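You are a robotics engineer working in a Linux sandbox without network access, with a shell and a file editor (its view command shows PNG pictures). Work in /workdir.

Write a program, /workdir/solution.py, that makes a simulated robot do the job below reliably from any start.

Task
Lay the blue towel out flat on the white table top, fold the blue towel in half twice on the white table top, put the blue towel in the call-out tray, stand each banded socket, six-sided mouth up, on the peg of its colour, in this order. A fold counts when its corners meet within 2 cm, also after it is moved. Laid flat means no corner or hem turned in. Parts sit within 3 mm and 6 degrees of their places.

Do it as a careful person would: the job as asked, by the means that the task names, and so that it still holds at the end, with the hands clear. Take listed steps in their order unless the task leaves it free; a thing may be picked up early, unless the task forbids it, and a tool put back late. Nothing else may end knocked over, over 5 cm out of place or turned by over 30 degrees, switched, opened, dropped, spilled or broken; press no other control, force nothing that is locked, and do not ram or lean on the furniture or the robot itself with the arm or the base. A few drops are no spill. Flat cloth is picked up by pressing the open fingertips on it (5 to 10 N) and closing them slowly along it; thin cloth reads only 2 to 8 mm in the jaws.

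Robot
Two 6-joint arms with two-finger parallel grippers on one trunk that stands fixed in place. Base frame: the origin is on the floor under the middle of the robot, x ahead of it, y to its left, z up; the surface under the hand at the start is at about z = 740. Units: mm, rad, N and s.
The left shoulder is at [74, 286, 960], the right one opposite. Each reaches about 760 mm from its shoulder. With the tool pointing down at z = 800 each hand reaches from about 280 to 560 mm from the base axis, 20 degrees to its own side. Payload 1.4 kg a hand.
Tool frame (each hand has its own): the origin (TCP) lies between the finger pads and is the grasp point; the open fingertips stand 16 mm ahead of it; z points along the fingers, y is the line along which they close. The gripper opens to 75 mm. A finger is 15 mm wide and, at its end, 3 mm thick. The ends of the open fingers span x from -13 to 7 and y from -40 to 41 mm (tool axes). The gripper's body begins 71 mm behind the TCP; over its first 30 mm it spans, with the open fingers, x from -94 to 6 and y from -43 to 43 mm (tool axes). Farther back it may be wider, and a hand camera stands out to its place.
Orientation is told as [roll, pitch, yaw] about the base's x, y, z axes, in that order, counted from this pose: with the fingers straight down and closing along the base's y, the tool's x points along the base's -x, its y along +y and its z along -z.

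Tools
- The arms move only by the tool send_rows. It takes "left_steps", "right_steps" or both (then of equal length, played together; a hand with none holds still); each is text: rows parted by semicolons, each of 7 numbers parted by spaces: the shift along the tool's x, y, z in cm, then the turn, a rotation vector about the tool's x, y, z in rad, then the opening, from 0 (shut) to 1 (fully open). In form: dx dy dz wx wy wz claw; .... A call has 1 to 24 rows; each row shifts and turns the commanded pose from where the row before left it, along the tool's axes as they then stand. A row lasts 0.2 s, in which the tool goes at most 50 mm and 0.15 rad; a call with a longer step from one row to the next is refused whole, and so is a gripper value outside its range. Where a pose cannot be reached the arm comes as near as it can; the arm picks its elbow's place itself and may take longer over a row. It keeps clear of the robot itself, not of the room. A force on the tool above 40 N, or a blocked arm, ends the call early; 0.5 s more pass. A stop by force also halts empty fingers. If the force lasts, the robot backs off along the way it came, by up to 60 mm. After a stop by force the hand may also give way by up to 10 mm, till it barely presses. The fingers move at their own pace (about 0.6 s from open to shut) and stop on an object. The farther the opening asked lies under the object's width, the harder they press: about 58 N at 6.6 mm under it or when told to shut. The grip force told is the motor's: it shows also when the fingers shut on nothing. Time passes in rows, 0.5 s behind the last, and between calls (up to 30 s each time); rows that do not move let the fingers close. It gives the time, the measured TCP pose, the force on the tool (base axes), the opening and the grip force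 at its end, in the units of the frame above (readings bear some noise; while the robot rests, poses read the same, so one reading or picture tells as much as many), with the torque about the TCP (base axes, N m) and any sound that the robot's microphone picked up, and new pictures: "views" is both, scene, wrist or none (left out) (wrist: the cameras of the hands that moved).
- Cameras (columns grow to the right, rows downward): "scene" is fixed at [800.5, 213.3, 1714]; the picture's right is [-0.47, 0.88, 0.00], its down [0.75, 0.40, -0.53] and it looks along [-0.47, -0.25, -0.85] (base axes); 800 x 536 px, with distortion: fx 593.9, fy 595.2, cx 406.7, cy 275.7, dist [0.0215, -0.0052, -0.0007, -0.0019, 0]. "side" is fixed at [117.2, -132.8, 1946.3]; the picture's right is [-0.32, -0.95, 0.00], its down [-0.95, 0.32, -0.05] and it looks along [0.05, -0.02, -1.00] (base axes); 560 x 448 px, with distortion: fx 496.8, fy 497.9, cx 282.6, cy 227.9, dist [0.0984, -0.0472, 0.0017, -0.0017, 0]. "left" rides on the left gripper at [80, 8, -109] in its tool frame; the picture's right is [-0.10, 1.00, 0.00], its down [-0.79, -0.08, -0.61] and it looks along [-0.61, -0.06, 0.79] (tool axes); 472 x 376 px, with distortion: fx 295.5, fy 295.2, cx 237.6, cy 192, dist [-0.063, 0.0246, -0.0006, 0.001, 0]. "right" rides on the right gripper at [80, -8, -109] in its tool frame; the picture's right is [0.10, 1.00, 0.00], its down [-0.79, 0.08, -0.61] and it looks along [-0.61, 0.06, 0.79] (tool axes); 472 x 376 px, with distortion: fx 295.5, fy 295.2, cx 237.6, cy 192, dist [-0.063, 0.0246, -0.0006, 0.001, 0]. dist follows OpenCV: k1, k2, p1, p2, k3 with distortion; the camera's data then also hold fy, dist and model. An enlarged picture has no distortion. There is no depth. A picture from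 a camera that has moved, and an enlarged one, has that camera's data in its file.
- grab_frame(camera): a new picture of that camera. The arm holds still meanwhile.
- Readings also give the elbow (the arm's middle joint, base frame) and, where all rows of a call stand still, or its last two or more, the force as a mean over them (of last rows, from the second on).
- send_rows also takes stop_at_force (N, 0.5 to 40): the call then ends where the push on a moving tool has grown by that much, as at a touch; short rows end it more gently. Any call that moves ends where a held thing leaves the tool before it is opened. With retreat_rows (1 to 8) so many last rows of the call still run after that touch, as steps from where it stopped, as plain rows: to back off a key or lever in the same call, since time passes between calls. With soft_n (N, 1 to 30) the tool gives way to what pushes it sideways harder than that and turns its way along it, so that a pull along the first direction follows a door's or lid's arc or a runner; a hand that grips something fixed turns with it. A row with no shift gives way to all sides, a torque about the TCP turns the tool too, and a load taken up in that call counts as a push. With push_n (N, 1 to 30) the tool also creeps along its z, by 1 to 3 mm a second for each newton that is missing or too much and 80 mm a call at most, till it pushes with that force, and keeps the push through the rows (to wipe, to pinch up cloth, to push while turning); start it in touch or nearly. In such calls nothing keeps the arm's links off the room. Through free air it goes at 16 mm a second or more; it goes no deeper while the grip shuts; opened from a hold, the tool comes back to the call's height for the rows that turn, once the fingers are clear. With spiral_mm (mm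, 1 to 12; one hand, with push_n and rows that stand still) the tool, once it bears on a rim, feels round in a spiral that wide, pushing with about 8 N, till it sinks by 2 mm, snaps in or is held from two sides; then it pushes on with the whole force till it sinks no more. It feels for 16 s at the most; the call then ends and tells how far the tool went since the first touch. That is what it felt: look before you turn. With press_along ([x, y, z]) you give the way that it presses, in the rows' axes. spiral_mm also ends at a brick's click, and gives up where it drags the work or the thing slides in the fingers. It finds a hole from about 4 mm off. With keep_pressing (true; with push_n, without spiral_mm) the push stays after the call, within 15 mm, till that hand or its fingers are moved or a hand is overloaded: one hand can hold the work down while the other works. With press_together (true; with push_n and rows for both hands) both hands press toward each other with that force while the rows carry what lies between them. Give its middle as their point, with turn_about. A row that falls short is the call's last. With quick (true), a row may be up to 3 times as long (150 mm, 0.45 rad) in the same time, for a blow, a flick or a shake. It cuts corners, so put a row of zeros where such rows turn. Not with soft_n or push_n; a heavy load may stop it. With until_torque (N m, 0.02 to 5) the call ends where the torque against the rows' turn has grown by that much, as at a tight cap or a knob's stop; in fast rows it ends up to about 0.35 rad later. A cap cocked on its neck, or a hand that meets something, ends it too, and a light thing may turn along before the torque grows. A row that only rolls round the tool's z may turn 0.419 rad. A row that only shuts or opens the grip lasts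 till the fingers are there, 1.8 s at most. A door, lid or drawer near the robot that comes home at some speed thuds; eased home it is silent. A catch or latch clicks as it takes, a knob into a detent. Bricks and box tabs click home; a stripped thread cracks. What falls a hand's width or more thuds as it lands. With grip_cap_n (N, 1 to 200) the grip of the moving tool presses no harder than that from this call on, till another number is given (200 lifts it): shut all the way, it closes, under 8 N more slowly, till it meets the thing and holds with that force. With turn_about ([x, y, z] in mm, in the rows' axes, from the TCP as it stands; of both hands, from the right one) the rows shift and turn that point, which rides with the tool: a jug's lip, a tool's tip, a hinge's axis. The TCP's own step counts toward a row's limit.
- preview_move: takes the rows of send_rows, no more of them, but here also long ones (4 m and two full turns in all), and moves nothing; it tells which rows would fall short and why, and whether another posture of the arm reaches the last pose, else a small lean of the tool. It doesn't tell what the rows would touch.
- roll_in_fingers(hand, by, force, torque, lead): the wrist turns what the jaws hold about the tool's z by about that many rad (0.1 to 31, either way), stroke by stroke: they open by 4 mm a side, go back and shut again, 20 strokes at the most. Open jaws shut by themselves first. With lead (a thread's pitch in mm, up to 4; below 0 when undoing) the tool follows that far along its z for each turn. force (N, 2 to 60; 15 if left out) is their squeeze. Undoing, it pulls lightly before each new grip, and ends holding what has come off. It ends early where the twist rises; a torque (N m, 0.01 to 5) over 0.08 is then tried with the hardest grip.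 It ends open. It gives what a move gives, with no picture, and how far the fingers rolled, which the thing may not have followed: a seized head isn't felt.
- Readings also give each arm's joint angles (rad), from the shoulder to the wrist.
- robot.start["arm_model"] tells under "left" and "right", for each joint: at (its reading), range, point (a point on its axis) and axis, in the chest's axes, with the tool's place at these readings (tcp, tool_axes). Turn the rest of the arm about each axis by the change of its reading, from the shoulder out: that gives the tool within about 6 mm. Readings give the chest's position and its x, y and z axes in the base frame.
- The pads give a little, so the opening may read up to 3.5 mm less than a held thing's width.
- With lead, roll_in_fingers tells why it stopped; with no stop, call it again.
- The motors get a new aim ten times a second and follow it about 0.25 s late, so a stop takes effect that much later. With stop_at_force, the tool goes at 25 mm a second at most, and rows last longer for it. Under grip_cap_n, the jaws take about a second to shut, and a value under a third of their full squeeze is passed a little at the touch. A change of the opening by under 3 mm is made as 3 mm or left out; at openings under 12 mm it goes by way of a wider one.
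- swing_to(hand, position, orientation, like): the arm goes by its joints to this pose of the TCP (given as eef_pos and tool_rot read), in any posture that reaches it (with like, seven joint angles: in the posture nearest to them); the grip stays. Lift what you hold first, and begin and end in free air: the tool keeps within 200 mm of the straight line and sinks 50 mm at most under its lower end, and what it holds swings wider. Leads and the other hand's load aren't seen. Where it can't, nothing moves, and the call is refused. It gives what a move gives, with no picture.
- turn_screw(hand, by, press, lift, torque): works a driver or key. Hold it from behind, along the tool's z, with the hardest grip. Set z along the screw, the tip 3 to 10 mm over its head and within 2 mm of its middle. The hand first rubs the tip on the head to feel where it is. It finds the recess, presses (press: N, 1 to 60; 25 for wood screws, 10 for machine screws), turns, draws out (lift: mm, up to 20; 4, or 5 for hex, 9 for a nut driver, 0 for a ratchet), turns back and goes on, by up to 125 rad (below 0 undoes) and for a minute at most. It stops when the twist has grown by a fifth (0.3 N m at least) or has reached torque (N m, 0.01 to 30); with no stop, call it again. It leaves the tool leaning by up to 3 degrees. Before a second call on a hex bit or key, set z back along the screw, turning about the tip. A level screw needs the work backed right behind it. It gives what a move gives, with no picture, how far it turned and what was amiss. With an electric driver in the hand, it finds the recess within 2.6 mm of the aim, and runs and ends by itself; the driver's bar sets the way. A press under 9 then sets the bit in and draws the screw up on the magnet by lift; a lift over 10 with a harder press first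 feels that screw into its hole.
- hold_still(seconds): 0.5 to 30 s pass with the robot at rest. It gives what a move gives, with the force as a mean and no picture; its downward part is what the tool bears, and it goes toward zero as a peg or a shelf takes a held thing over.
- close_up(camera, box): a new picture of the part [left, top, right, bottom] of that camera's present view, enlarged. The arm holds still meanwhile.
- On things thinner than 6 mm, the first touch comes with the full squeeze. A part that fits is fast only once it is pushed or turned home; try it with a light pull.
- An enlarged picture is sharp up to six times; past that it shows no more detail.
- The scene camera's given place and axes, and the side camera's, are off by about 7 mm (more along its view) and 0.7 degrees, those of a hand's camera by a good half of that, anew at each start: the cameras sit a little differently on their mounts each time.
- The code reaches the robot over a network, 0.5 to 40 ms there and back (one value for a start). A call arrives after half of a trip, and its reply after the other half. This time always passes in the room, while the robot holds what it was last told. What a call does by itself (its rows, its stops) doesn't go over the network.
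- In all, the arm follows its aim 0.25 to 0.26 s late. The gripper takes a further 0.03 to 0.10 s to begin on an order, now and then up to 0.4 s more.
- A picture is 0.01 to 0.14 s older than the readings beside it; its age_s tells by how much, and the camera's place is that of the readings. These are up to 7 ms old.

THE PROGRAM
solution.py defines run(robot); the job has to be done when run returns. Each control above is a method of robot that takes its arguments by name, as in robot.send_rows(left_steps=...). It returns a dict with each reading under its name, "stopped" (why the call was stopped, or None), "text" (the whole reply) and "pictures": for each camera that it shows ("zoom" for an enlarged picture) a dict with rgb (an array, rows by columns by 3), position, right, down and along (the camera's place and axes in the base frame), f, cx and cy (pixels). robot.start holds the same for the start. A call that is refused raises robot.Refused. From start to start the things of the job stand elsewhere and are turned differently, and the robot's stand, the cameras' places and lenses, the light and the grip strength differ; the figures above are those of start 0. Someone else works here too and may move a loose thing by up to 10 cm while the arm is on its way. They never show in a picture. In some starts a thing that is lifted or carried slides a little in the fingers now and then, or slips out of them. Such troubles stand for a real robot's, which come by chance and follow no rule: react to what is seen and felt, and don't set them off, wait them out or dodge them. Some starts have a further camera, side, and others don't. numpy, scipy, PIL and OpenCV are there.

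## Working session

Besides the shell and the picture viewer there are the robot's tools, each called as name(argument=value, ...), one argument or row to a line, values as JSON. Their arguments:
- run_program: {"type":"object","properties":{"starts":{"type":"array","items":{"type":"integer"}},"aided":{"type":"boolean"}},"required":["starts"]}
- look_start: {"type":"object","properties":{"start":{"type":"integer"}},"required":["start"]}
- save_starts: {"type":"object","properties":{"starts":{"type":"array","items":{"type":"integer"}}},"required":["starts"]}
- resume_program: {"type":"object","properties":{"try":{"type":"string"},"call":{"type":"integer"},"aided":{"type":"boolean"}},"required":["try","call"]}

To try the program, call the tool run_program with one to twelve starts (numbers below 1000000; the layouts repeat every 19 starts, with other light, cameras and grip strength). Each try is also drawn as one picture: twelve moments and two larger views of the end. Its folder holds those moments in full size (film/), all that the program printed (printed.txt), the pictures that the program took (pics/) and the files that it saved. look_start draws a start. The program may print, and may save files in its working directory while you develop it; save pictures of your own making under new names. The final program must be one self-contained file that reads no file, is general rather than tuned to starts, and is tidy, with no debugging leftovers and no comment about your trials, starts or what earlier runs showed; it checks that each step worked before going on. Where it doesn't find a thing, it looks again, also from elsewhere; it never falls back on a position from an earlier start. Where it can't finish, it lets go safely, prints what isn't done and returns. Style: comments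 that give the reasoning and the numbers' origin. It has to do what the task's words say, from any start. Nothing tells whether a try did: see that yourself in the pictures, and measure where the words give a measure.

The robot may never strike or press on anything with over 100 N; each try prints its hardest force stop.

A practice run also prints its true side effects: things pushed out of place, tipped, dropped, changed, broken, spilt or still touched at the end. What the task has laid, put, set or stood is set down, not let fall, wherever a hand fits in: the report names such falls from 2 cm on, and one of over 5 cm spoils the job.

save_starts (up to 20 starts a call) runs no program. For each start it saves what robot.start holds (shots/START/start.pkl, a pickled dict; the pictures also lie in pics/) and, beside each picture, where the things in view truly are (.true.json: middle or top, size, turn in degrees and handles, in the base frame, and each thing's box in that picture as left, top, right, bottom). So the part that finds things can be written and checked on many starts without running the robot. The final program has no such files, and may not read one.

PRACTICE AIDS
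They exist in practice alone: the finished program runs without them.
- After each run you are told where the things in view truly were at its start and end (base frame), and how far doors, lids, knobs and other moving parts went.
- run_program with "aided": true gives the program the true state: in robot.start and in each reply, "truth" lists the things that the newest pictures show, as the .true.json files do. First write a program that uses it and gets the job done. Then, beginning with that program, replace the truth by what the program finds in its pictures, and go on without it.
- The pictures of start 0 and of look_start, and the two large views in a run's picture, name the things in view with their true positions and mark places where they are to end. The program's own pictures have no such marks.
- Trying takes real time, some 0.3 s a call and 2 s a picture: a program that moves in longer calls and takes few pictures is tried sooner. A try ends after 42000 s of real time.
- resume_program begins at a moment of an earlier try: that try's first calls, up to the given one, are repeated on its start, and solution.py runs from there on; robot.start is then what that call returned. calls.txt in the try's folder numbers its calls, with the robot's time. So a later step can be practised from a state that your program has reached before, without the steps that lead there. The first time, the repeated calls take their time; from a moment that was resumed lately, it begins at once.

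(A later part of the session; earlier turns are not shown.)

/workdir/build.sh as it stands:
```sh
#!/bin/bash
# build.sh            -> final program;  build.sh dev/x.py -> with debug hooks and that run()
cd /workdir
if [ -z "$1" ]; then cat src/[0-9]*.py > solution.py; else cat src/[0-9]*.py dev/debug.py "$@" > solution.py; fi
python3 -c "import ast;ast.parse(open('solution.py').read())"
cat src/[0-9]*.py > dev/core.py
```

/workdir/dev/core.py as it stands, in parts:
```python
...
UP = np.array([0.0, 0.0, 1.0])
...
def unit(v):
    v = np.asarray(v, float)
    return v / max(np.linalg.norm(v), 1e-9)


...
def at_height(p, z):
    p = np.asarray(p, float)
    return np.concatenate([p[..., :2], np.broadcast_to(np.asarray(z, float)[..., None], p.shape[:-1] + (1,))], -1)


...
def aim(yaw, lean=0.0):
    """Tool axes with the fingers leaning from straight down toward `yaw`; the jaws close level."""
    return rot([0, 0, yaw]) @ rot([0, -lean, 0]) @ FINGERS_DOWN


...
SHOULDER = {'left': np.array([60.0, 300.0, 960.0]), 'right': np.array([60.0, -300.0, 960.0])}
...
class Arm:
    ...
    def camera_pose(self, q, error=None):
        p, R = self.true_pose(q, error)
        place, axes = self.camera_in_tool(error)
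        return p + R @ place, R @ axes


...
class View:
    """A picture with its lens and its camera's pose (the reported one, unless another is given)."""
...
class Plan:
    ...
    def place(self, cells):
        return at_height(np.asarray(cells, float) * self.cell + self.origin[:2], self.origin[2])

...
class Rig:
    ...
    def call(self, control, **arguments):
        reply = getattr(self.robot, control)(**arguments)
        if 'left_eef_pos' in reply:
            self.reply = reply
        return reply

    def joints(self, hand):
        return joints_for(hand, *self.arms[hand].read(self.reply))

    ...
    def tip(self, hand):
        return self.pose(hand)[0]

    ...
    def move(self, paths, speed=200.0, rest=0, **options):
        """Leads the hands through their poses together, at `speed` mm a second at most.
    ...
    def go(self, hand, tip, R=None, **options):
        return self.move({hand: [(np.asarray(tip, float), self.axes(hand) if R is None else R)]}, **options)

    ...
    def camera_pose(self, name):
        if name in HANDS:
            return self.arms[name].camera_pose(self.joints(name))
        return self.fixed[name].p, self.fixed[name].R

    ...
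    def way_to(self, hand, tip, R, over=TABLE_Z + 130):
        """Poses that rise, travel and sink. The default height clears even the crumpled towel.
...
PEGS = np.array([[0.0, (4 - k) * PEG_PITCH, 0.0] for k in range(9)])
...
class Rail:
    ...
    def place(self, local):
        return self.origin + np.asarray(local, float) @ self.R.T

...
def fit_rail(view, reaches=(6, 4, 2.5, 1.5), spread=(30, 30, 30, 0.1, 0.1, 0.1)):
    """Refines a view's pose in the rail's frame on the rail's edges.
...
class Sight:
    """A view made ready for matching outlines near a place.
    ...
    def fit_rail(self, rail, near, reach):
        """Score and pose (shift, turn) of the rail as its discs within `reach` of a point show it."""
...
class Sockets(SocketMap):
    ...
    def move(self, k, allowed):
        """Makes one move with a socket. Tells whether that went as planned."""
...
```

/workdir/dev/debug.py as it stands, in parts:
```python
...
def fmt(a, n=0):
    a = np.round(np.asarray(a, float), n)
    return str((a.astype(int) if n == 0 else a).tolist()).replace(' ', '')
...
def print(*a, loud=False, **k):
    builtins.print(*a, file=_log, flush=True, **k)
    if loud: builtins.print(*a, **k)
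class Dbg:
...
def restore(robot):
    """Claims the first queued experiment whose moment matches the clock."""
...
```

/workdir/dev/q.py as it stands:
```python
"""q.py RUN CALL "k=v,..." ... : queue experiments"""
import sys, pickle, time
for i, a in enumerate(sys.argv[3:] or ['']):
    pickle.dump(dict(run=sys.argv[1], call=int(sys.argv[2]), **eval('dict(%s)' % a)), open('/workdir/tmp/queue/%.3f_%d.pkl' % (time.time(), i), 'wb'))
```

```bash
cd /workdir && cat src/72_sockets.py src/74_handle.py src/80_job.py
```

```text
# ----------------------------------------------------------------------------------------------
# Keeping track of the sockets, and planning their moves
# ----------------------------------------------------------------------------------------------

LYING = [toward(a) for a in np.radians(range(0, 180, 15))]
LEANS = np.r_[np.arange(-0.7, 0.81, 0.1), 0.85]  # beyond these the gripper's body or its camera meets the table
FAIR_FIT = 0.25  # sockets score 0.3 to 0.7, other things mostly less than this
TIPPING = 0.25   # rad; the slimmest socket rights itself from atan(8.5 / 15) = 0.5
CARRY_Z = RAIL_Z + 2 * HALF_LENGTH + 8  # a carried socket's foot passes over those on the pegs
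BOX = np.vstack([np.eye(3), -np.eye(3)])


def upright(axis):
    return abs(axis[2]) > 0.9


def gripped(axis, R):
    """A socket's axis in the tool's axes once the jaws have shut, which turn it along or across them."""
    axis = axis @ R
    return unit(axis * ([0, 1, 0] if abs(axis[1]) > 0.85 else [1, 0, 1]))


class SocketMap:
    """Sockets go by their place k in COLOURS. `places` holds their middles, `mouths` their axes."""

    def __init__(self, shop):
        self.shop, self.rig = shop, shop.rig
        self.places, self.mouths = shop.sockets, {}
        self.sights, self.seated = [], set()
        self.doubts, self.blocked = [], []  # where a hand found no socket, and where it did not get to
        self.hand = None
        self.failures = np.zeros(9)
        self.random = np.random.default_rng(0)  # varies the grips after a failure, so that it is not repeated

    def peg(self, k):
        """Where the socket's middle belongs."""
        return self.shop.rail.place(PEGS[k]) + HALF_LENGTH * UP

    def others(self, k):
        return [place for j, place in self.places.items() if j != k]

    def use(self, hand):
        self.rig.park([other for other in HANDS if other != hand])
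        self.hand = hand

    def follow_tray(self):
        self.rig.park()
        self.shop.follow_tray()
        self.places.update({k: self.peg(k) for k in self.seated})

    def looks(self):
        """Batches of close-ups: the fixed cameras' of the tray and the table before it, then theirs
        of the table round about, then the hands'."""
        rig, rail = self.rig, self.shop.rail

        def fixed(middles):
            tiles = [rail.place([(x + u, y + v, 0) for u in (-170, 170) for v in (-160, 160)]) for x, y in middles]
            return [Sight(rig.look_at(name, tile), tile.mean(0)) for name in rig.fixed for tile in tiles
                    if rig.outlook(name).shows(tile.mean(0))]

        yield fixed([(-70, 180), (-70, -70), (-70, -320)])
        yield fixed([(190, 130), (190, -130), (190, -400), (-70, -570)])
        for x, y in ((-20, 90), (-20, -90), (-130, 170), (-130, -10), (-130, -190), (-130, -370)):
            middle = rail.place([x, y, 0])
            hand = min(HANDS, key=lambda hand: dist(middle, SHOULDER[hand]))
            self.use(hand)
            yaw = heading(middle - SHOULDER[hand]) + self.random.uniform(-0.6, 0.6)
            rig.move({hand: rig.way_to(hand, *rig.carry_poses(hand, [middle + 140 * UP + 50 * toward(yaw)], yaw)[0])}, speed=240, rest=1)
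            yield [Sight(rig.look(hand), middle)]

    def survey(self, wanted):
        """Finds the tray and the wanted sockets anew, looking from more and more places while one is missing."""
        shop = self.shop
        self.follow_tray()
        for k in wanted:
            self.places.pop(k, None)
        beds = shop.rail.place(Plan([90, -200, 0], 540, 2.0).points().reshape(-1, 3))
        beds = beds[(shop.edge.depth(beds) > 0) & (shop.edge.depth(beds) < 560)]
        beds = at_height(beds, shop.bed(beds))
        self.sights, fits, found = [], [], {}

        def unsure(least):
            return [k for k in wanted if k not in found or found[k][0] < least]

        for batch in self.looks():
            self.sights += batch
            shown = [beds[sight.view.shows(beds)] for sight in batch]
            shown = [near[sight.clutter(near + 10 * UP) > BARE] for near, sight in zip(shown, batch)]
            for axes in ([UP], LYING):
                for k in unsure(1.6 * FAIR_FIT):
                    fits += [(*self.weigh(k, fit, sight), k) for near, sight in zip(shown, batch)
                             for fit in sight.search(k, near, axes, 3, self.others(k))]
                found = self.assign(fits)
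            if not unsure(1.2 * FAIR_FIT):
                break
        for k, (_, centre, axis) in found.items():
            self.places[k], self.mouths[k] = centre, UP if upright(axis) else axis
        self.doubts = [doubt for doubt in self.doubts if doubt[0] in self.places]
        print('sockets', len(self.sights), ' '.join('%s %.2f%s' % (COLOURS[k][:3], f[0], '' if upright(f[2]) else '_') for k, f in sorted(found.items()))); check_sockets(self)

    def weigh(self, k, fit, sight):
        """A fit's score, raised if the other camera agrees and lowered each time a hand found nothing there."""
        score, centre, axis = fit
        if score > 0.8 * FAIR_FIT:
            seconds = [other.refine(k, centre, axis, 2.5 * np.eye(3), 0.03, self.others(k))[0] for other in self.sights
                       if np.linalg.norm(other.view.p - sight.view.p) > 50 and other.view.shows(centre, 20)]
            score += 0.3 * (max(seconds, default=FAIR_FIT) - FAIR_FIT)
        if upright(axis) and dist(centre, self.shop.rail.place(PEGS)).min() < 8:  # from above, an empty peg on its disc looks much the same
            score -= 0.15
        return score - 0.1 * sum(j == k and dist(centre, place) < 12 for j, place in self.doubts), centre, axis

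    def assign(self, fits):
        """The best fit of each colour such that no two sockets are in one place."""
        found, taken = {}, list(self.places.values())
        for score, centre, axis, k in sorted(fits, key=lambda fit: -fit[0]):
            if score > FAIR_FIT and k not in found and all(dist(centre, place) > 15 for place in taken):
                found[k] = score, centre, axis
                taken.append(centre)
        return found

    def inspect(self, hand, k, doubt=0.15):
        """Updates a socket's pose from the hand's own camera. False if it is not where it was seen.

        Its ends are swapped if the evidence against the known mouth is more than `doubt`.
        """
        centre, mouth, others = self.places[k], self.mouths[k], self.others(k)
        sight = Sight(self.rig.look_at(hand, centre + 40 * BOX), centre)
        beds = Plan(centre - UP * resting_height(k, mouth), 18, 1.0).points().reshape(-1, 3)
        axes = [mouth] if upright(mouth) else [rot([0, 0, turn]) @ mouth for turn in (0, -0.25, 0.25)]
        guesses = [(centre, mouth)] + [fit[1:] for fit in sight.search(k, beds, axes, 2, others)]
        score, centre, axis = max((sight.refine(k, *guess, np.diag([2.5, 2.5, 1.5]), 0.03 if upright(mouth) else 0.08, others)
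                                   for guess in guesses), key=lambda fit: fit[0])
        rival = max(sight.refine(j, centre, axis, np.eye(3), 0.02, others)[0] for j in range(9) if j != k)
        print('inspect', COLOURS[k], '%.2f rival %.2f' % (score, rival), 'moved', fmt(centre - self.places[k], 1), 'axis', fmt(axis, 2)); check_one(k, centre)
        if score < max(0.8 * FAIR_FIT, rival):
            self.doubts.append((k, self.places[k]))
            return False
        axis = -axis if sight.mouth_evidence(k, centre, axis) < -doubt else axis
        self.places[k], self.mouths[k] = centre, UP * np.sign(axis[2]) if upright(axis) else axis
        return True

    def check_pegs(self):
        """Leaves in `seated` only the sockets that a fixed camera shows on their pegs."""
        self.follow_tray()
        rail, seen = self.shop.rail, set()
        for name in self.rig.fixed:
            sight = Sight(self.rig.look_at(name, rail.place([(x, y, 15) for x in (-45, 45) for y in (-175, 175)])), rail.origin)
            sight.agree_with(rail, rail.origin, 200)
            fits = {k: sight.refine(k, self.peg(k), UP, np.eye(3), 0.02, self.others(k)) for k in self.seated}
            print('pegs', name, ' '.join('%.2f/%.1f' % (f[0], np.linalg.norm(f[1] - self.peg(k))) for k, f in sorted(fits.items())))
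            seen |= {k for k, fit in fits.items() if fit[0] > FAIR_FIT and np.linalg.norm(fit[1] - self.peg(k)) < 3}
        self.seated = seen

    def obstacles(self, k):
        """Points on the tray's rim and on all other sockets and pegs."""
        rail, ring = self.shop.rail, np.linspace(0, 2 * np.pi, 12, endpoint=False)
        corners = np.array([(x, y, TABLE_Z + 28 - RAIL_Z) for x, y in ((TRAY_X[0] + 2, 2 - TRAY_Y), (TRAY_X[1] - 2, 2 - TRAY_Y),
                                                                      (TRAY_X[1] - 2, TRAY_Y - 2), (TRAY_X[0] + 2, TRAY_Y - 2))])
        points = [rail.place(np.linspace(a, b, 70)) for a, b in zip(corners, np.roll(corners, 1, 0))]
        points += [rail.place(PEGS[j] + arc(PEG_RADIUS, PEG_HEIGHT, ring[::2])[:, :3]) for j in range(9)]
        for j in set(self.places) - {k}:
            axes = Rotation.align_vectors([self.mouths[j]], [UP])[0].as_matrix()
            points += [self.places[j] + arc(RADII[j], along, ring)[:, :3] @ axes.T for along in (-15, -5, 5, 15)]
        return np.vstack(points)

    @staticmethod
    def grip(k, centre, axis, yaw, lean):
        """The hand's pose on a socket and the socket's width between its jaws.

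        A standing socket is held above its middle. A lying one is held by its sides or by its ends,
        with the fingers' lowest corner 1.5 mm or more over its bed.
        """
        R = aim(yaw, lean)
        if upright(axis):
            return centre + 5 * UP + 9 * R[:, 2], R, 2 * RADII[k]
        tip = centre + 5 * np.sin(lean) * toward(yaw) + (max(4, 1.5 + 7.5 * abs(np.sin(lean))) - RADII[k]) * UP
        return tip, R, 2 * HALF_LENGTH * abs(axis @ R[:, 1]) + 2 * RADII[k] * abs(axis @ toward(yaw))

    @staticmethod
    def over(tip, R):
        """Where the fingers wait over a grip. Leaning far, the camera would look past it from straight above."""
        return at_height(tip - 40 * max(R[:, 2] @ toward(yaw_of(R)), 0) * toward(yaw_of(R)), max(tip[2] + 45, CARRY_Z + 8))

    @staticmethod
    def finger_gap(tip, R, opening, obstacles):
        """The fingers are wedges: 15 by 3 mm at their ends, 30 by 26 at their roots."""
        x, y, z = ((obstacles[dist(obstacles, tip) < 90] - tip) @ R).T
        back = np.maximum(-z, 0)
        beside = np.maximum(np.maximum(opening / 2 - np.abs(y), np.abs(y) - opening / 2 - 3 - 0.33 * back), 0)
        return np.linalg.norm([np.maximum(np.abs(x) - 8 - 0.1 * back, 0), beside, np.maximum(z, 0)], axis=0).min(initial=20)

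    def strain(self, hand, grip, spare, obstacles):
        """A cost that grows as the hand comes near its limits or its fingers near things, and if
        the chest keeps its camera from seeing the socket."""
        tip, R, width = grip
        room = self.rig.room(hand, tip, R)
        room = room > 0.04 and min(room, self.rig.room(hand, self.over(tip, R), R))
        if room <= 0.04 or any(h == hand and dist(tip, place) < 25 and abs(wrap(yaw - yaw_of(R))) < 0.35 for h, place, yaw in self.blocked):
            return np.inf
        gap = self.finger_gap(tip, R, width + spare, obstacles)
        camera = self.over(tip, R) + R @ (self.rig.arms[hand].mount[0] - FINGER_END)
        hidden = chest_gap(np.linspace(camera, tip, 20)).min() < 12
        return 0.3 * max(10 - gap, 0) + 8 * (gap < 1) + 10 * max(0.2 - room, 0) + 5 * hidden

    def best_grip(self, hand, k, centre, axis, lean, spare, obstacles, quarter=0):
        """Cost and yaw of the easiest grip with that lean, the jaws `spare` mm wider than the socket.
        On a lying socket, the yaw is about that many quarter turns from the axis."""
        bearing, best = heading(centre - SHOULDER[hand]), (np.inf, None)
        if upright(axis):
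            yaws = [(0.5 * abs(turn), bearing + turn) for turn in np.arange(-1.8, 1.81, 0.15)]
        else:
            yaws = [(5 * abs(askew), heading(axis) + quarter * np.pi / 2 + askew) for askew in (0, 0.3, -0.3, 0.7, -0.7)[:5 - quarter % 2 * 2]]
        for cost, yaw in sorted(yaws):
            cost += self.failures[k] * self.random.uniform(0, 0.7)
            if cost < best[0]:
                cost += self.strain(hand, self.grip(k, centre, axis, yaw, lean), spare, obstacles)
                if cost < best[0]:
                    best = cost, yaw
        return best

    def plan_move(self, k, start, goal):
        """(hand, yaw, lean) of the grip and (middle, yaw, lean) of the release for a standing socket, or None.
        It stays upright only if the lean is the same at both ends."""
        obstacles, best = self.obstacles(k), (np.inf, None)
        for lean in sorted(LEANS, key=abs):
            for hand in HANDS:
                cost = 2 * abs(lean) + 0.7 * (hand != self.hand)
                if cost < best[0]:
                    put = self.best_grip(hand, k, goal, UP, lean, 6, obstacles)
                    pick = self.best_grip(hand, k, start, UP, lean, 14, obstacles) if cost + put[0] < best[0] else put
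                    if cost + put[0] + pick[0] < best[0]:
                        best = cost + put[0] + pick[0], ((hand, pick[1], lean), (goal, put[1], lean))
        return best[1]

    def free_spots(self, k, near, allowed=None, berth=48):
        """Places on bare table where a socket can be set down, the nearest first."""
        shop = self.shop
        spots = at_height(shop.rail.place([(x, y, 0) for x in range(-220, 200, 25) for y in range(-520, 200, 25)]), TABLE_Z)
        clutter = np.fmin.reduce([sight.clutter(spots) for sight in self.sights])
        free = (np.minimum(shop.edge.depth(spots), shop.gap(spots, k) + 14) > berth) & (spots[:, 0] > CHEST[1, 0] + 50)
        spots = [spot for spot in spots[free & ~(clutter > 2 * BARE)] if allowed is None or allowed(spot)]
        return sorted(spots, key=lambda spot: dist(spot, near))

    def turning_places(self, k, allowed, obstacles):
        """Spots and yaws at which a hand is free to lean both ways."""
        places = []
        for spot in self.free_spots(k, self.places[k], allowed, 65)[:80:2]:
            hand = min(HANDS, key=lambda hand: dist(spot, SHOULDER[hand]))
            places += [(spot, yaw) for yaw in heading(spot - SHOULDER[hand]) + np.array([1.3, -1.3, 0.8, -0.8, 0.3, -0.3]) if all(
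                self.strain(hand, self.grip(k, spot + RADII[k] * UP, toward(yaw), yaw, lean), 20, obstacles) < 3 for lean in (-0.7, 0.7))]
        return places

    def plan_turn(self, k, allowed):
        """Like plan_move, for a socket that is not mouth up: gripped at one lean and released at another,
        it turns by up to 85 degrees. Where that does not right it, it is laid where the next turn will."""
        centre, mouth, obstacles, choices = self.places[k], self.mouths[k], self.obstacles(k), []
< truncated lines 259-281 >
...           return self.plan_turn(k, allowed)
        direct = not allowed and all(dist(place, peg) > 22 for place in self.others(k))
        plan = direct and self.plan_move(k, centre, peg)
        if plan:
            return plan
        if allowed or direct or self.shop.rail.tray_gap(centre) == 0:
            for spot in self.free_spots(k, peg if direct else centre, allowed)[:60:2]:
                plan = self.plan_move(k, centre, spot + HALF_LENGTH * UP)
                if plan and (not direct or self.plan_move(k, spot + HALF_LENGTH * UP, peg)):
                    return plan
        return None


# ----------------------------------------------------------------------------------------------
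# Handling the sockets
# ----------------------------------------------------------------------------------------------

class Sockets(SocketMap):
    """`held` is a gripped socket's middle and mouth in the tool's axes, counted from the fingers' end."""

    def __init__(self, shop):
        super().__init__(shop)
        self.held, self.width = None, 0.0

    def hover(self, hand, k, yaw, lean, **how):
        """Opens the hand over a socket and inspects it."""
        rig = self.rig
        self.use(hand)
        tip, R, _ = self.grip(k, self.places[k], self.mouths[k], yaw, lean)
        pose = rig.within_reach(hand, self.over(tip, R), R, 0.03)
        rig.jaws[hand] = FULL_OPENING
        rig.move({hand: rig.way_to(hand, *pose, CARRY_Z + 25)}, speed=240, rest=1)
        if not rig.reached(hand, pose[0]):
            self.blocked.append((hand, tip, yaw))
            return False
        return self.inspect(hand, k, **how)

    def examine(self, k):
        """Looks along a lying socket, so as to see into one of its ends."""
        centre, mouth, obstacles = self.places[k], self.mouths[k], self.obstacles(k)
        choices = [(cost + 3 * abs(lean - 0.3), hand, yaw, lean) for hand in HANDS for lean in LEANS[5:] for quarter in (0, 2)
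                   for cost, yaw in [self.best_grip(hand, k, centre + 15 * UP, mouth, lean, 10, obstacles, quarter)] if cost < np.inf]
        return not choices or self.hover(min(choices)[1], k, *min(choices)[2:], doubt=0.0)

    def holds(self):
        rig = self.rig
        return rig.jaws[self.hand] == 0 and abs(rig.opening(self.hand) + 1.2 - self.width) < 4  # the pads give by about 1.2 mm

    def held_pose(self):
        tip, R = self.rig.pose(self.hand)
        return tip + R @ self.held[0], R @ self.held[1]

    def move(self, k, allowed):
        """Makes one move with a socket. Tells whether that went as planned."""
        if not upright(self.mouths[k]) and not self.examine(k):
            return False
        for _ in range(3):  # what the hand's camera shows may call for another grip
            plan, centre, mouth = self.plan(k, allowed), self.places[k], self.mouths[k]
            print('PLAN', COLOURS[k], plan and (plan[0][0], fmt(plan[0][1:], 2), fmt(plan[1][0]), fmt(plan[1][1:], 2)))
            if plan is None:
                return False
            (hand, yaw, lean), (goal, last_yaw, last_lean) = plan
            if not self.hover(hand, k, yaw, lean):
                return False
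            if dist(self.places[k], centre) < 8 and self.mouths[k] @ mouth > 0.95:
                break
        else:
            return False
        if not upright(mouth):
            yaw += wrap(heading(self.mouths[k]) - heading(mouth))
        if not self.take(k, yaw, lean):
            return False
        if dist(goal, self.peg(k)) < 1:
            return self.put_on_peg(k, aim(last_yaw, last_lean))
        return self.set_down(k, goal, aim(last_yaw, last_lean))

    def roomy_opening(self, k, tip, R, spares):
        obstacles = self.obstacles(k)
        return self.width + max(spares, key=lambda spare: min(self.finger_gap(tip, R, self.width + spare, obstacles), 4) + spare / 7)

    def take(self, k, yaw, lean):
        rig, hand, centre, mouth = self.rig, self.hand, self.places[k], self.mouths[k]
        tip, R, self.width = self.grip(k, centre, mouth, yaw, lean)
        rig.jaws[hand] = self.roomy_opening(k, tip, R, (24, 19, 14, 10, 8))
        above = [rig.within_reach(hand, at_height(tip, self.over(tip, R)[2] - 5), R, 0.0), (tip + 28 * UP, R)]
        if not (rig.move({hand: above}, speed=100, rest=1)['stopped'] or rig.go(hand, tip, R, speed=SLOW)['stopped']) \
                and np.linalg.norm(rig.tip(hand) - tip) < 7:
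            rig.set_jaws(hand, [0] * 3)
            tip, R = rig.pose(hand)
            self.held = (centre - tip) @ R * [1, 0, 1], gripped(mouth, R)
            self.width = 2 * (HALF_LENGTH if self.held[1][1] else RADII[k])
            if self.holds():
                del self.places[k]
                return True
        self.release(k)
        return False

    def release(self, k):
        rig, hand = self.rig, self.hand
        tip, R = rig.pose(hand)
        opening = max(self.roomy_opening(k, tip, R, (20, 14, 10, 6)), rig.jaws[hand])
        rig.set_jaws(hand, [self.width + 2, opening, opening] if self.holds() else [opening] * 2)
        rig.move({hand: [(at_height(tip, self.over(tip, R)[2] - 5), R), rig.within_reach(hand, self.over(tip, R), R, 0.03)]}, speed=100, rest=1)

    def carry(self, k, over, R):
        """Carries the socket to over a place. If it slips out, a survey will tell where it went."""
        rig, hand = self.rig, self.hand
        tip = at_height(over, CARRY_Z + HALF_LENGTH) - R @ self.held[0]
        for _ in range(3):
            stopped = rig.move({hand: rig.way_to(hand, tip, R, tip[2])}, speed=120, rest=1)['stopped']
            if not (stopped and self.holds()):
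                break
        if not self.holds():
            print('SLIP', COLOURS[k], fmt(rig.tip(hand)))
            self.release(k)
        elif not rig.reached(hand, tip):
            self.blocked.append((hand, tip, yaw_of(R)))
        return self.holds()

    def press_down(self, force, rows, **options):
        self.rig.set_jaws(self.hand, [0] * rows, push_n=force, press_along=(self.rig.axes(self.hand).T @ -UP).tolist(), **options)

    def see_held(self, k, sights, shift=np.zeros(3)):
        """Updates the socket's pose in the fingers, where it may have slid down. The sights show the hand less `shift`."""
        (centre, axis), (tip, R) = self.held_pose(), self.rig.pose(self.hand)
        spread = np.diag([2.5, 1.0, 2.5]) @ R.T
        fits = [sights[0].refine(k, centre - shift - slid * UP, axis, spread, 0.03, helpers=sights[1:]) for slid in (0, 7)]
        score, seen, axis = fits[1] if fits[1][0] > fits[0][0] + 0.03 else fits[0]
        print('held %.2f' % score, len(sights), fmt(seen + shift - centre, 1), fmt(axis, 2))
        if score > 0.7 * FAIR_FIT:
            self.held = (seen + shift - tip) @ R, axis @ R
        return score > 0.7 * FAIR_FIT

    def set_down(self, k, goal, R):
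        rig, hand = self.rig, self.hand
        if not self.carry(k, goal, R):
            return False
        centre = self.held_pose()[0]
        self.see_held(k, [Sight(rig.look_at(hand, centre + 36 * BOX), centre)])
        axis = R @ self.held[1]
        rig.go(hand, at_height(goal, TABLE_Z + resting_height(k, axis) + 7) - R @ self.held[0], R, speed=SLOW)
        self.press_down(2.0, 7)
        self.release(k)
        self.mouths[k] = UP * np.sign(axis[2]) if abs(axis[2]) > 0.8 else unit(at_height(axis, 0))
        self.places[k] = at_height(goal, TABLE_Z + resting_height(k, self.mouths[k]))
        return self.inspect(hand, k)

    def line_up(self, k):
        """Where the fingers' end will be with the socket home, or None if socket or peg are not as they should be.

        Pictures that show both leave the arm's errors out. A leaning hand's camera sees them from the
        side and cannot tell the depth well, but then it leaves the fixed cameras a free view.
        """
        rig, hand, rail, peg = self.rig, self.hand, self.shop.rail, self.shop.rail.place(PEGS[k])
        centre, arm = self.held_pose()[0], rig.body(hand, *rig.pose(hand))
        scene = np.vstack([centre + 34 * BOX, peg + BOX * [25, 55, 0] @ rail.R.T])
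        sights = [Sight(rig.look_at(hand, scene), centre)]
        shift = sights[0].agree_with(rail, peg, 60)
        if shift is None:
            return None
        for name in rig.fixed:
            if np.linalg.norm(np.cross(arm - centre, unit(rig.fixed[name].p - centre)), axis=1).min() > 35:
                sight = Sight(rig.look_at(name, scene), centre)
                sights += [sight] * (sight.agree_with(rail, peg, 90) is not None)
        seen = self.see_held(k, sights, shift)
        centre, axis = self.held_pose()
        check_held(k, peg + shift - (centre - HALF_LENGTH * axis))
        return rig.tip(hand) + peg + shift - (centre - HALF_LENGTH * axis) if seen and axis[2] > 0.99 else None

    def put_on_peg(self, k, R):
        """Pushes the socket home. Caught on its peg's top it stands some 10 mm higher, and would topple if let go."""
        rig, hand = self.rig, self.hand
        for force in (5.0, 9.0, 14.0):
            if not self.carry(k, self.peg(k), R):
                return False
            home = self.line_up(k)
            if home is None:
                break
            for up in (PEG_HEIGHT + 12, PEG_HEIGHT + 3):  # the second step makes good what the first fell short of
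                rig.go(hand, home + up * UP, speed=SLOW)
            print('  over', fmt(rig.tip(hand) - home, 1))
            for options in ({}, {'spiral_mm': 4})[:1 + (force > 5)]:
                self.press_down(force, 4 if options else 10, **options)
                print('pressed', fmt(rig.tip(hand) - home, 1), options); check_one(k, self.peg(k))
                if self.holds() and rig.tip(hand)[2] < home[2] + 3:
                    self.release(k)
                    self.places[k], self.mouths[k] = self.peg(k), UP
                    self.seated.add(k)
                    return True
        if self.holds():
            self.shop.follow_tray()
            for spot in self.free_spots(k, self.peg(k)):
                cost, yaw = self.best_grip(hand, k, spot + HALF_LENGTH * UP, UP, np.arcsin(R[:, 2] @ toward(yaw_of(R))), 8, self.obstacles(k))
                if cost < 8:
                    self.set_down(k, spot, rot([0, 0, yaw - yaw_of(R)]) @ R)
                    return False
            raise GiveUp('there is no place to set the %s socket down' % COLOURS[k])
        self.release(k)
        return False

    def work_on(self, k, done, allowed=None):
        for _ in range(6):
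            if k not in self.places or done() or self.shop.out_of_time():
                return
            if not self.move(k, allowed):
                self.failures[k] += 1
                self.survey([k])

    def clear(self, in_the_way):
        """Moves aside the sockets whose places pass a test, which takes a place and a margin."""
        for k in list(self.places):
            self.work_on(k, lambda: not in_the_way(self.places[k], 0), lambda spot: not in_the_way(spot, 15))

    def stand_all(self):
        """From the pink end on, as the wide sockets leave the fingers least room. Returns the colours that are not done."""
        for _ in range(5):
            waiting = [k for k in range(8, -1, -1) if k not in self.seated]
            if not waiting or self.shop.out_of_time():
                break
            self.survey(waiting)
            for k in waiting:
                self.work_on(k, lambda: k in self.seated)
            self.check_pegs()
        return [COLOURS[k] for k in range(9) if k not in self.seated]


# ----------------------------------------------------------------------------------------------
# The job
# ----------------------------------------------------------------------------------------------

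TIME_LIMIT = 3000.0


class Shop:
    """What is known of the workplace: the tray, the table's edge, the sockets and the towel's lane."""

    def __init__(self, rig, calibration):
        self.rig, self.rail = rig, calibration.rail
        self.edge = TableEdge(self.rail, [fitted for name, _, fitted, _ in calibration.sightings if name in HANDS]
                              + [self.rail.seen_from(view) for view in rig.fixed.values()])
        self.sockets = {}
        self.lane = None
        self.bay_filling = 0.0
        rig.ground = self.ground

    def gap(self, points, but=None):
        """Distance on the table to the tray or the nearest socket's side."""
        gaps = [self.rail.tray_gap(points)] + [dist(points, place) - 14 for k, place in self.sockets.items() if k != but]
        return np.min(gaps, 0)

    def ground(self, points):
        """Height of what stands near the points."""
        heights = [np.where(self.rail.tray_gap(points) < 25, RAIL_Z + PEG_HEIGHT - 1, TABLE_Z)]
        heights += [np.where(dist(points, place) < 39, place[2] + HALF_LENGTH + 1, TABLE_Z) for place in self.sockets.values()]
        return np.max(heights, 0)

    def out_of_time(self):
        return self.rig.reply['clock'] > TIME_LIMIT

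    def follow_tray(self):
        """Checks in the fixed cameras whether the tray has been moved, and notes its new place if so."""
        rail, fits = self.rail, []
        for name in self.rig.fixed:
            view = self.rig.look_at(name, rail.place([(x, y, 0) for x in (-140, 120) for y in (-260, 260)]))
            score, found = search_rail(view, rail.origin, 120, rail.yaw + np.radians(np.arange(-30, 31, 3)))
            fit, shift, turn = Sight(view, found.origin).fit_rail(found, found.origin, 200)
            print('tray', name, '%.2f %.2f' % (score, fit), fmt(found.origin + shift - rail.origin, 1), '%.3f' % (found.yaw + turn - rail.yaw))
            if score > 0.2 and fit > 0.2:
                fits.append((fit, Rail(*(found.origin + shift)[:2], found.yaw + turn)))
        if fits and all(dist(found.place(PEGS), rail.place(PEGS)).max() > 6 for _, found in fits):
            self.rail = max(fits, key=lambda fit: fit[0])[1]

    def free_for_fingers(self, points):
        in_bay = (np.abs(self.rail.local(points) - BAY_CENTRE)[..., :2] < BAY_HALF - 15).all(-1)
        return in_bay | (self.gap(points) > 20) & (self.edge.depth(points) > 8) & (chest_gap(at_height(points, 800)) > 10)

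    def is_open_table(self, points):
        """Within the lane's length and in front of the table's middle, clear of its edge and of the chest."""
        side = (points - self.lane.origin) @ self.lane.side
        return (side < TOWEL_DIAGONAL + 30) & (self.edge.depth(points) > 15) & (self.edge.depth(points) < 620) & (points[..., 0] > CHEST[1, 0] + 5)

    def bed(self, points):
        """Height of what a thing at the points rests on: the table, the rail, or the bay's floor and what is in it."""
        on_rail = self.rail.local(points)[..., 0] < BAY_CENTRE[0] - BAY_HALF[0]
        return np.where(self.rail.tray_gap(points) > 0, TABLE_Z, np.where(on_rail, RAIL_Z, TABLE_Z + 4 + self.bay_filling))
```

```bash
cd /workdir && sed -n 252,291p src/72_sockets.py; ls runs/063_start3/pics | head -50; cat runs/063_start3/calls.txt | tail -42 | cut -c1-150 | head -24
```

```text
                self.strain(hand, self.grip(k, spot + RADII[k] * UP, toward(yaw), yaw, lean), 20, obstacles) < 3 for lean in (-0.7, 0.7))]
        return places

    def plan_turn(self, k, allowed):
        """Like plan_move, for a socket that is not mouth up: gripped at one lean and released at another,
        it turns by up to 85 degrees. Where that does not right it, it is laid where the next turn will."""
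        centre, mouth, obstacles, choices = self.places[k], self.mouths[k], self.obstacles(k), []
        for hand, lean, quarter in product(HANDS, LEANS, range(1 if upright(mouth) else 4)):
            cost, yaw = self.best_grip(hand, k, centre, mouth, lean, 8, obstacles, quarter)
            for last in LEANS[:-1] if cost < np.inf else []:
                axis = aim(0, last) @ gripped(mouth, aim(yaw, lean))
                rise = np.arcsin(np.clip(axis[2], -1, 1))
                if min(np.pi / 2 - rise, abs(rise)) < TIPPING:
                    worth = cost + 0.5 * abs(last) + (12 * (np.pi / 2 - rise) if upright(axis) else 6 + 8 * abs(rise))
                    choices.append((worth, (hand, yaw, lean), last, axis))
        places, tried = self.turning_places(k, allowed, obstacles), set()
        for _, pick, last, axis in sorted(choices, key=lambda choice: choice[0]):
            across = np.pi / 2 * (abs(axis[1]) > 0.85)  # held by its ends
            for (spot, yaw), flip in product(places, (0, np.pi)) if (pick[0], last, across) not in tried else []:
                goal, yaw = spot + resting_height(k, axis) * UP, yaw + flip + across
                if self.strain(pick[0], (goal - 4 * UP, aim(yaw, last), 2 * HALF_LENGTH), 10, obstacles) < 8:
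                    return pick, (goal, yaw, last)
            tried.add((pick[0], last, across))
        return None

    def plan(self, k, allowed):
        """The next move toward the peg, or, with `allowed`, to a spot that passes this test."""
        centre, peg = self.places[k], self.peg(k)
        if self.mouths[k][2] < 0.9:
            return self.plan_turn(k, allowed)
        direct = not allowed and all(dist(place, peg) > 22 for place in self.others(k))
        plan = direct and self.plan_move(k, centre, peg)
        if plan:
            return plan
        if allowed or direct or self.shop.rail.tray_gap(centre) == 0:
            for spot in self.free_spots(k, peg if direct else centre, allowed)[:60:2]:
                plan = self.plan_move(k, centre, spot + HALF_LENGTH * UP)
                if plan and (not direct or self.plan_move(k, spot + HALF_LENGTH * UP, peg)):
                    return plan
        return None
047_left.json
047_left.png
049_left.json
049_left.png
051_left.json
051_left.png
053_left.json
053_left.png
055_left.json
055_left.png
057_left.json
057_left.png
060_left.json
060_left.png
062_left.json
062_left.png
064_left.json
064_left.png
069_right.json
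069_right.png
071_right.json
071_right.png
073_right.json
073_right.png
075_right.json
075_right.png
077_right.json
077_right.png
079_right.json
079_right.png
082_right.json
082_right.png
084_right.json
084_right.png
086_right.json
086_right.png
31 57.7 s grab_frame
32 61.9 s send_rows
33 61.9 s grab_frame
34 70.5 s send_rows
35 75.8 s send_rows
36 75.8 s grab_frame
37 76.8 s send_rows
38 76.8 s grab_frame
39 77.8 s send_rows
40 77.8 s grab_frame
41 78.7 s send_rows
42 78.7 s grab_frame
43 79.7 s send_rows
44 79.7 s grab_frame
45 80.7 s send_rows
46 80.7 s grab_frame
47 85.2 s hold_still
48 85.2 s grab_frame
49 86.2 s send_rows
50 86.2 s grab_frame
51 87.4 s send_rows
52 87.4 s grab_frame
53 92.5 s send_rows
54 97.7 s send_rows
```

```bash
cd /workdir && cat src/70_sight.py
```

```text
# ----------------------------------------------------------------------------------------------
# Finding sockets in pictures
# ----------------------------------------------------------------------------------------------

# Measures (mm) and the bands' hues (degrees) are from close-ups, in the order of COLOURS.
HALF_LENGTH, BAND_BORDERS = 15.0, (-5.8, 6.6)  # the nearer border shows the band's thickness too
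RADII = np.array([8.5, 8.5, 8.5, 9.0, 9.65, 10.3, 11.55, 12.2, 13.5])
MOUTHS = np.array([8.0, 10, 11, 12, 13, 14, 16, 17, 19])  # across the flats, as the tray's strip tells
HUES = (2, 222, 138, 51, 272, 18, None, None, 328)
DRIVE = 9.5  # across the square hole in the foot
BARE = 0.03  # more clutter than this is not bare table


def rows_unit(v):
    return v / np.maximum(np.linalg.norm(v, axis=-1, keepdims=True), 1e-9)


def arc(radius, along, angles):
    """Points and tangents of an arc round a socket, in its axes (front, side, along)."""
    c, s = np.cos(angles), np.sin(angles)
    return np.stack([radius * c, radius * s, 0 * c + along, -s, c, 0 * c], 1)


def socket_outline(k):
    """The edges that a socket shows, six points to each: both sides, the halves of the near end's rim,
    the hole, the far end and the band's borders."""
    front, ring = np.linspace(-1.1, 1.1, 6), np.linspace(0, 2 * np.pi, 12, endpoint=False)
    sides = [(0, way * RADII[k], along, 0, 0, 1) for way in (-1, 1) for along in np.linspace(-12.5, 12.5, 6)]
    return np.vstack([sides, arc(RADII[k], HALF_LENGTH, ring), arc(0.53 * MOUTHS[k], HALF_LENGTH, ring[::2] + 0.4)]
                     + [arc(RADII[k], along, front) for along in (-HALF_LENGTH, *BAND_BORDERS)])


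class Sight:
    """A view made ready for matching outlines near a place.

    Bare steel shows anything from black to white, so only the edges' directions are matched, not their sign.
    """
    BLURS = (1.3, 0.6, 0.3)  # mm, for the search and for two steps of refining

    def __init__(self, view, place):
        self.view = view
        scale = view.focal[0] / np.linalg.norm(place - view.p)
        light = np.sqrt(view.rgb.astype(np.float32))
        self.fields = []
        for blur in self.BLURS:
            sigma = max(blur * scale, 0.7)
            smooth = cv2.GaussianBlur(light, (0, 0), sigma) - cv2.GaussianBlur(light, (0, 0), 4 * sigma)  # soft shadows drop out
            dx, dy = (cv2.Sobel(smooth, -1, *order, scale=sigma / 8) for order in ((1, 0), (0, 1)))
            strongest = cv2.dilate((dx * dx + dy * dy).sum(-1), np.ones((2 * int(2 * sigma) + 1,) * 2, np.uint8))
            # The doubled angle of each edge, as long as the edge is strong beside its neighbours and the grain.
            self.fields.append(np.dstack([(dy * dy - dx * dx).sum(-1), -2 * (dx * dy).sum(-1)]) / (strongest[..., None] + (0.06 + 0.12 / sigma) ** 2))
        self.busy = cv2.blur(np.linalg.norm(self.fields[0], axis=-1), (int(25 * scale),) * 2)
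        self.rgb = np.maximum(np.exp(balanced(view, max(0.4 * scale, 0.7))) - 6, 0)
        self.white = np.percentile(self.rgb.mean(-1), 75)  # the table, or whatever is as light

    def follows(self, points, tangents, level):
        """Up to 1 for each point: how well an edge runs through it along its tangent."""
        du, dv = np.moveaxis(rows_unit(self.view.pixels(points + 0.5 * tangents) - self.view.pixels(points)), -1, 0)
        field = np.nan_to_num(self.view.sample(points, self.fields[level]))
        return field[..., 0] * (du * du - dv * dv) + field[..., 1] * 2 * du * dv

    def frames(self, centres, axes):
        """Rows (front, side, along) of sockets: the end that the camera sees is the far one along the last."""
        to_camera = rows_unit(self.view.p - centres)
        axes = axes * np.where((axes * to_camera).sum(-1, keepdims=True) < 0, -1, 1)
        side = rows_unit(np.cross(axes, to_camera))
        return np.stack([np.cross(side, axes), side, axes], -2)

    def band_likeness(self, k, points):
        rgb = np.nan_to_num(self.view.sample(points, self.rgb), nan=110.0)
        hue, saturation, value = np.moveaxis(cv2.cvtColor(rgb, cv2.COLOR_RGB2HSV), -1, 0)
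        if HUES[k] is not None:
            return np.exp(-(wrap(np.radians(hue - HUES[k])) / 0.3) ** 2) * np.clip(saturation / 0.16 - 0.9, 0, 1)
        shade = value / self.white
        if COLOURS[k] == 'white':
            return np.clip((shade - 0.45) / 0.25, 0, 1) * np.clip(3 - saturation / 0.1, 0, 1)
        return np.clip((0.55 - shade) / 0.2, 0, 1) * np.clip(3 - saturation / 0.2, 0, 1)

    def band(self, k, centres, frames):
        """How well the colours fit. Seen end on, the band neither counts for nor against.

        An empty peg on its disc has edges much like a socket's, but colour where the steel should be.
        """
        spots = np.vstack([arc(RADII[k], along, np.linspace(-1, 1, 4)) for along in (-2.5, 2.5)])[:, :3]
        shown = np.clip(((frames[:, 0] * rows_unit(self.view.p - centres)).sum(-1) - 0.1) / 0.25, 0, 1)
        likeness = np.sort(self.band_likeness(k, centres[:, None] + spots @ frames))[:, 3:]  # a glint or a finger may cover some
        fit = shown * likeness.mean(-1) + (1 - shown) * 0.5
        steel = arc(RADII[k] - 1.3, HALF_LENGTH, np.arange(6.0))[:, :3]
        return fit if HUES[k] is None else fit * (1 - self.band_likeness(k, centres[:, None] + steel @ frames).mean(-1))

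    def score(self, k, centres, axes, level, shown=1.0):
        """The mean of roots keeps one strong edge, such as the tray's, from making up for the others."""
        outline, frames = socket_outline(k), self.frames(centres, axes)
        edges = self.follows(centres[:, None] + outline[:, :3] @ frames, outline[:, 3:] @ frames, level).reshape(-1, 8, 6).mean(-1)
        weights = np.ones_like(edges) * shown
        weights[:, 2:5] *= np.clip(2 * (frames[:, 2] * rows_unit(self.view.p - centres)).sum(-1, keepdims=True), [0.4, 0.4, 0], 1)
        mean = np.average(np.sqrt(np.maximum(edges + 0.05, 0)), -1, weights) ** 2
        return mean * (0.25 + 0.75 * self.band(k, centres, frames))

    def passes(self, points, others):
        """How closely the sight line to each point passes any of the others on its way."""
        lines, others = points - self.view.p, np.reshape(others, (-1, 3)) - self.view.p
        parts = np.clip(others @ lines.T / (lines * lines).sum(1), 0, 1)
        return np.linalg.norm(others[:, None] - parts[..., None] * lines, axis=-1).min(0, initial=np.inf)

    def refine(self, k, centre, axis, spread, tilt, others=(), helpers=()):
        """Score, centre and axis of the best fit near a guess that is good to `spread` (a matrix, mm) and `tilt` (rad).

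        Edges that sockets at the places `others` hide count less.
        `helpers` are further sights that have a say.
        """
        frame, sights = self.frames(centre, axis), []
        for sight in (self, *helpers):
            gaps = sight.passes(centre + socket_outline(k)[:, :3] @ sight.frames(centre, axis), others)
            sights.append((sight, 0.05 + (gaps > 15).reshape(8, 6).mean(1) ** 2))

        def pose(x):
            return centre + x[..., :3] @ spread, rows_unit(axis + x[..., 3:] @ frame[:2] * tilt)

        def scores(x, level):
            return [sight.score(k, *pose(x), level, shown) for sight, shown in sights]

        best = climb(lambda x, level: sum(scores(x, level)), np.zeros(5), 1.0)
        return (np.max(scores(best[None], 1)), *pose(best))

    def clutter(self, points):
        """The share of edges round the points, 0.1 or more at a socket; NaN outside the picture."""
        return self.view.sample(points, self.busy)

    def search(self, k, beds, axes, count, others=()):
        """The best few fits of a socket that rests on one of the points `beds` along one of the axes."""
        found = []
        for axis in axes:
            centres = beds + UP * resting_height(k, axis)
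            centres = centres[self.clutter(centres) > BARE]
            if len(centres):
                centres = centres[self.band(k, centres, self.frames(centres, axis)) > 0.35]
                scores = self.score(k, centres, axis, 0) if len(centres) else np.zeros(0)
                found += [(scores[i], centres[i], axis) for i in np.argsort(-scores)[:60]]
        best = []
        for _, centre, axis in sorted(found, key=lambda fit: -fit[0]):
            if len(best) < count and all(dist(centre, c) > 5 or abs(axis @ a) < 0.8 for c, a in best):
                best.append((centre, axis))
        return [self.refine(k, centre, axis, np.diag([2, 2, 0.3 if upright(axis) else 2]), 0.02 if upright(axis) else 0.15, others)
                for centre, axis in best]

    def mouth_evidence(self, k, centre, axis):
        """Above zero if the axis points to the six-sided end, below if to the square hole; zero if no end shows well."""
        frame, fits = self.frames(centre, axis), []
        for sides, across in ((6, MOUTHS[k]), (4, DRIVE)):
            normals = np.linspace(0, 2 * np.pi, 24 * sides, endpoint=False)
            flats = arc(across / 2, HALF_LENGTH, normals).reshape(sides, 24, 1, 6).transpose(1, 0, 2, 3)
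            points = flats[..., :3] + flats[..., 3:] * np.linspace(-0.7, 0.7, 5)[:, None] * across / 2 * np.tan(np.pi / sides)
            tangents = np.broadcast_to(flats[..., 3:], points.shape)
            fits.append(self.follows(centre + points.reshape(24, -1, 3) @ frame, tangents.reshape(24, -1, 3) @ frame, 2).mean(-1).max())
        facing = frame[2] @ unit(self.view.p - centre - HALF_LENGTH * frame[2])
        print('  hex %.2f square %.2f facing %.2f' % (*fits, facing))
        return (fits[0] - fits[1]) * np.sign(frame[2] @ axis) * (facing > 0.35)

    def fit_rail(self, rail, near, reach):
        """Score and pose (shift, turn) of the rail as its discs within `reach` of a point show it."""
        points, normals, _ = rail_outline()
        points, tangents = rail.place(points) - near, np.cross(UP, normals @ rail.R.T)
        shown = (dist(points, [0, 0]) < reach) & self.view.shows(points + near, 5)
        points, tangents, spread = points[shown], tangents[shown], np.array([4.0, 4.0, 3.0, 0.015])

        def score(x, level):
            x = x * spread
            return self.follows(near + x[:, None, :3] + points + x[:, 3:, None] * np.cross(UP, points), tangents, level).mean(-1)

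        if shown.sum() < 20:
            return 0.0, np.zeros(3), 0.0
        grid = np.array(list(product(np.arange(-3, 3.1, 0.5), np.arange(-3, 3.1, 0.5), range(-3, 4), [0])))
        best = climb(score, grid[(score(grid, 0) - 0.004 * (grid * grid).sum(1)).argmax()], 0.5)
        return score(best[None], 1)[0], best[:3] * spread[:3], best[3] * spread[3]

    def agree_with(self, rail, near, reach):
        """Corrects the camera's pose so that it shows the rail where that is known to be. Returns the
        shift that this takes out, or None if the rail is not there."""
        score, shift, turn = self.fit_rail(rail, near, reach)
        print('  rail %.2f' % score, fmt(shift, 1))
        if score < 0.2:
            return None
        self.view = self.view.moved(np.r_[-shift, 0, 0, -turn], near + shift)
        return shift


def resting_height(k, axis):
    """Of a socket's middle over what it rests on."""
    return HALF_LENGTH * abs(axis[2]) + RADII[k] * np.hypot(*axis[:2])


def climb(score, mean, width):
    """Cross-entropy search for the top of a score, from blurred to sharp. The unknowns are scaled to their spread."""
    count = len(mean)
    draws, spread = np.random.default_rng(0).standard_normal((12, 300, count)), width * np.eye(count)
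    for step, draw in enumerate(draws):
        tried = mean + draw @ spread.T
        elite = tried[np.argsort(0.004 * (tried * tried).sum(1) - score(tried, step // 4))[:30]]
        mean, spread = elite.mean(0), np.linalg.cholesky(1.5 * np.cov(elite.T) + 1e-6 * np.eye(count))
    return mean
```

```bash
cd /workdir && cat dev/m.py | head -30; python3 dev/m.py /tmp/a.png 3 472 runs/063_start3/pics/055_left.png runs/063_start3/pics/057_left.png runs/063_start3/pics/060_left.png; python3 -c "
import json
for n in ('055','057','060'):
    d=json.load(open('runs/063_start3/pics/%s_left.json'%n)); print({k:d[k] for k in d if k in('position','along','age_s')})
"
```

```text
#!/usr/bin/env python3
"""montage: m.py out cols width files..."""
import sys, os
from PIL import Image, ImageDraw
out, cols, w = sys.argv[1], int(sys.argv[2]), int(sys.argv[3])
ims = [(f, Image.open(f).convert('RGB')) for f in sys.argv[4:]]
ims = [(f, i.resize((w, int(i.height * w / i.width)), Image.LANCZOS)) for f, i in ims]
rows = [ims[k:k + cols] for k in range(0, len(ims), cols)]
H = [max(i.height for _, i in r) for r in rows]
W = Image.new('RGB', (w * cols, sum(H))); d = ImageDraw.Draw(W); y = 0
for r, h in zip(rows, H):
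    for k, (f, i) in enumerate(r):
        W.paste(i, (k * w, y)); t = os.path.basename(f)[:-4]
        d.rectangle([k * w, y, k * w + 6 * len(t) + 4, y + 11], fill=(0, 0, 0)); d.text((k * w + 2, y), t, fill=(255, 255, 0))
    y += h
W.save(out)
{'position': [580.2, 207.6, 868.4], 'along': [0.5613, -0.8216, -0.0993], 'age_s': 0.019}
{'position': [589.7, 204.7, 869.3], 'along': [0.5612, -0.8222, -0.0954], 'age_s': 0.025}
{'position': [590.4, 204.6, 870.5], 'along': [0.5613, -0.8225, -0.0918], 'age_s': 0.04}
```

View /tmp/a.png

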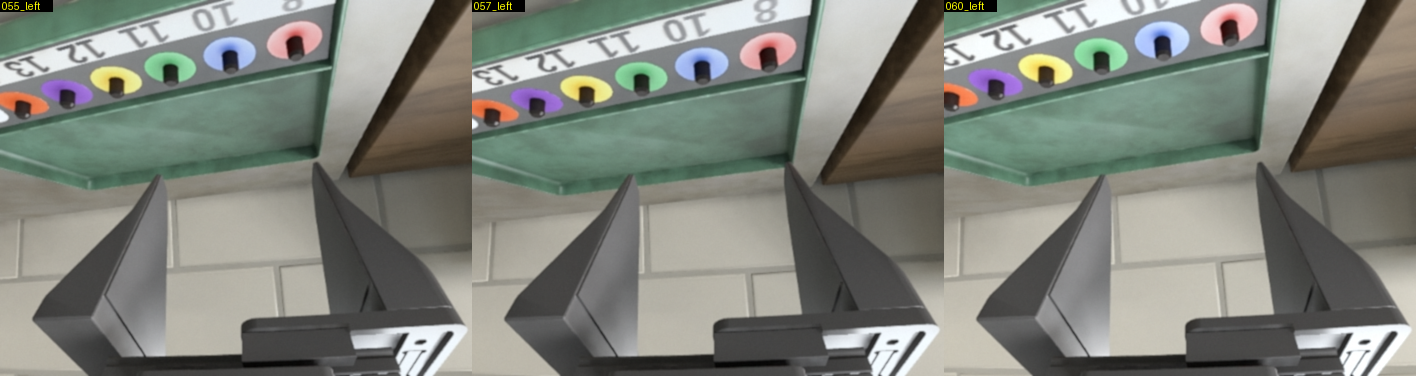

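```bash
cd /workdir && cat > dev/p31.py <<'EOF'
@guarded
def run(robot):
    rig, shop, q = restore(robot); Dbg.verbose = False
    def tell(h, what):
        rep = rig.call('grab_frame', camera=h); v = View(rep['pictures'][h], *rig.camera_pose(h)); r = rig.reply
        s, shift, turn = Sight(v, shop.rail.place(PEGS[2])).fit_rail(shop.rail, shop.rail.place(PEGS[2]), 120)
        print(what, '%.1f' % r['clock'], fmt(rig.tip(h)), fmt(rig.joints(h)[1:4], 3), 'F', fmt(r[h + '_force']), 'age', rep['pictures'][h].get('age_s'), 'fit %.2f' % s, fmt(shift, 1), loud=True)
    h, goal, yaw = 'left', np.array([665, 93, 830.]), -0.93
    R = aim(yaw, 0.7); u = unit(at_height(goal - SHOULDER[h], 0))
    for speed, b in ((240, 5), (240, 0), (100, 5)):
        rig.move({h: rig.way_to(h, goal - 70 * u + 20 * UP, R)}, speed=240, rest=1)
        rig.go(h, goal - b * u, aim(yaw, 0.75), speed=speed, rest=1); tell(h, 'b%d' % b)
        tell(h, ' again')
        for n in range(3):
            rig.call('hold_still', seconds=0.5); tell(h, ' still')
    rig.go(h, goal - 5 * u, R, speed=120, rest=1); tell(h, 'b5')
    rig.go(h, goal + 3 * u, R, speed=120, rest=1); tell(h, 'b-3')
    tell(h, ' again')
    for n in range(3):
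        rig.call('hold_still', seconds=0.5); tell(h, ' still')
EOF
./build.sh dev/p31.py; python3 dev/q.py 062_start3 34 ""
```

```text
(no output)
```

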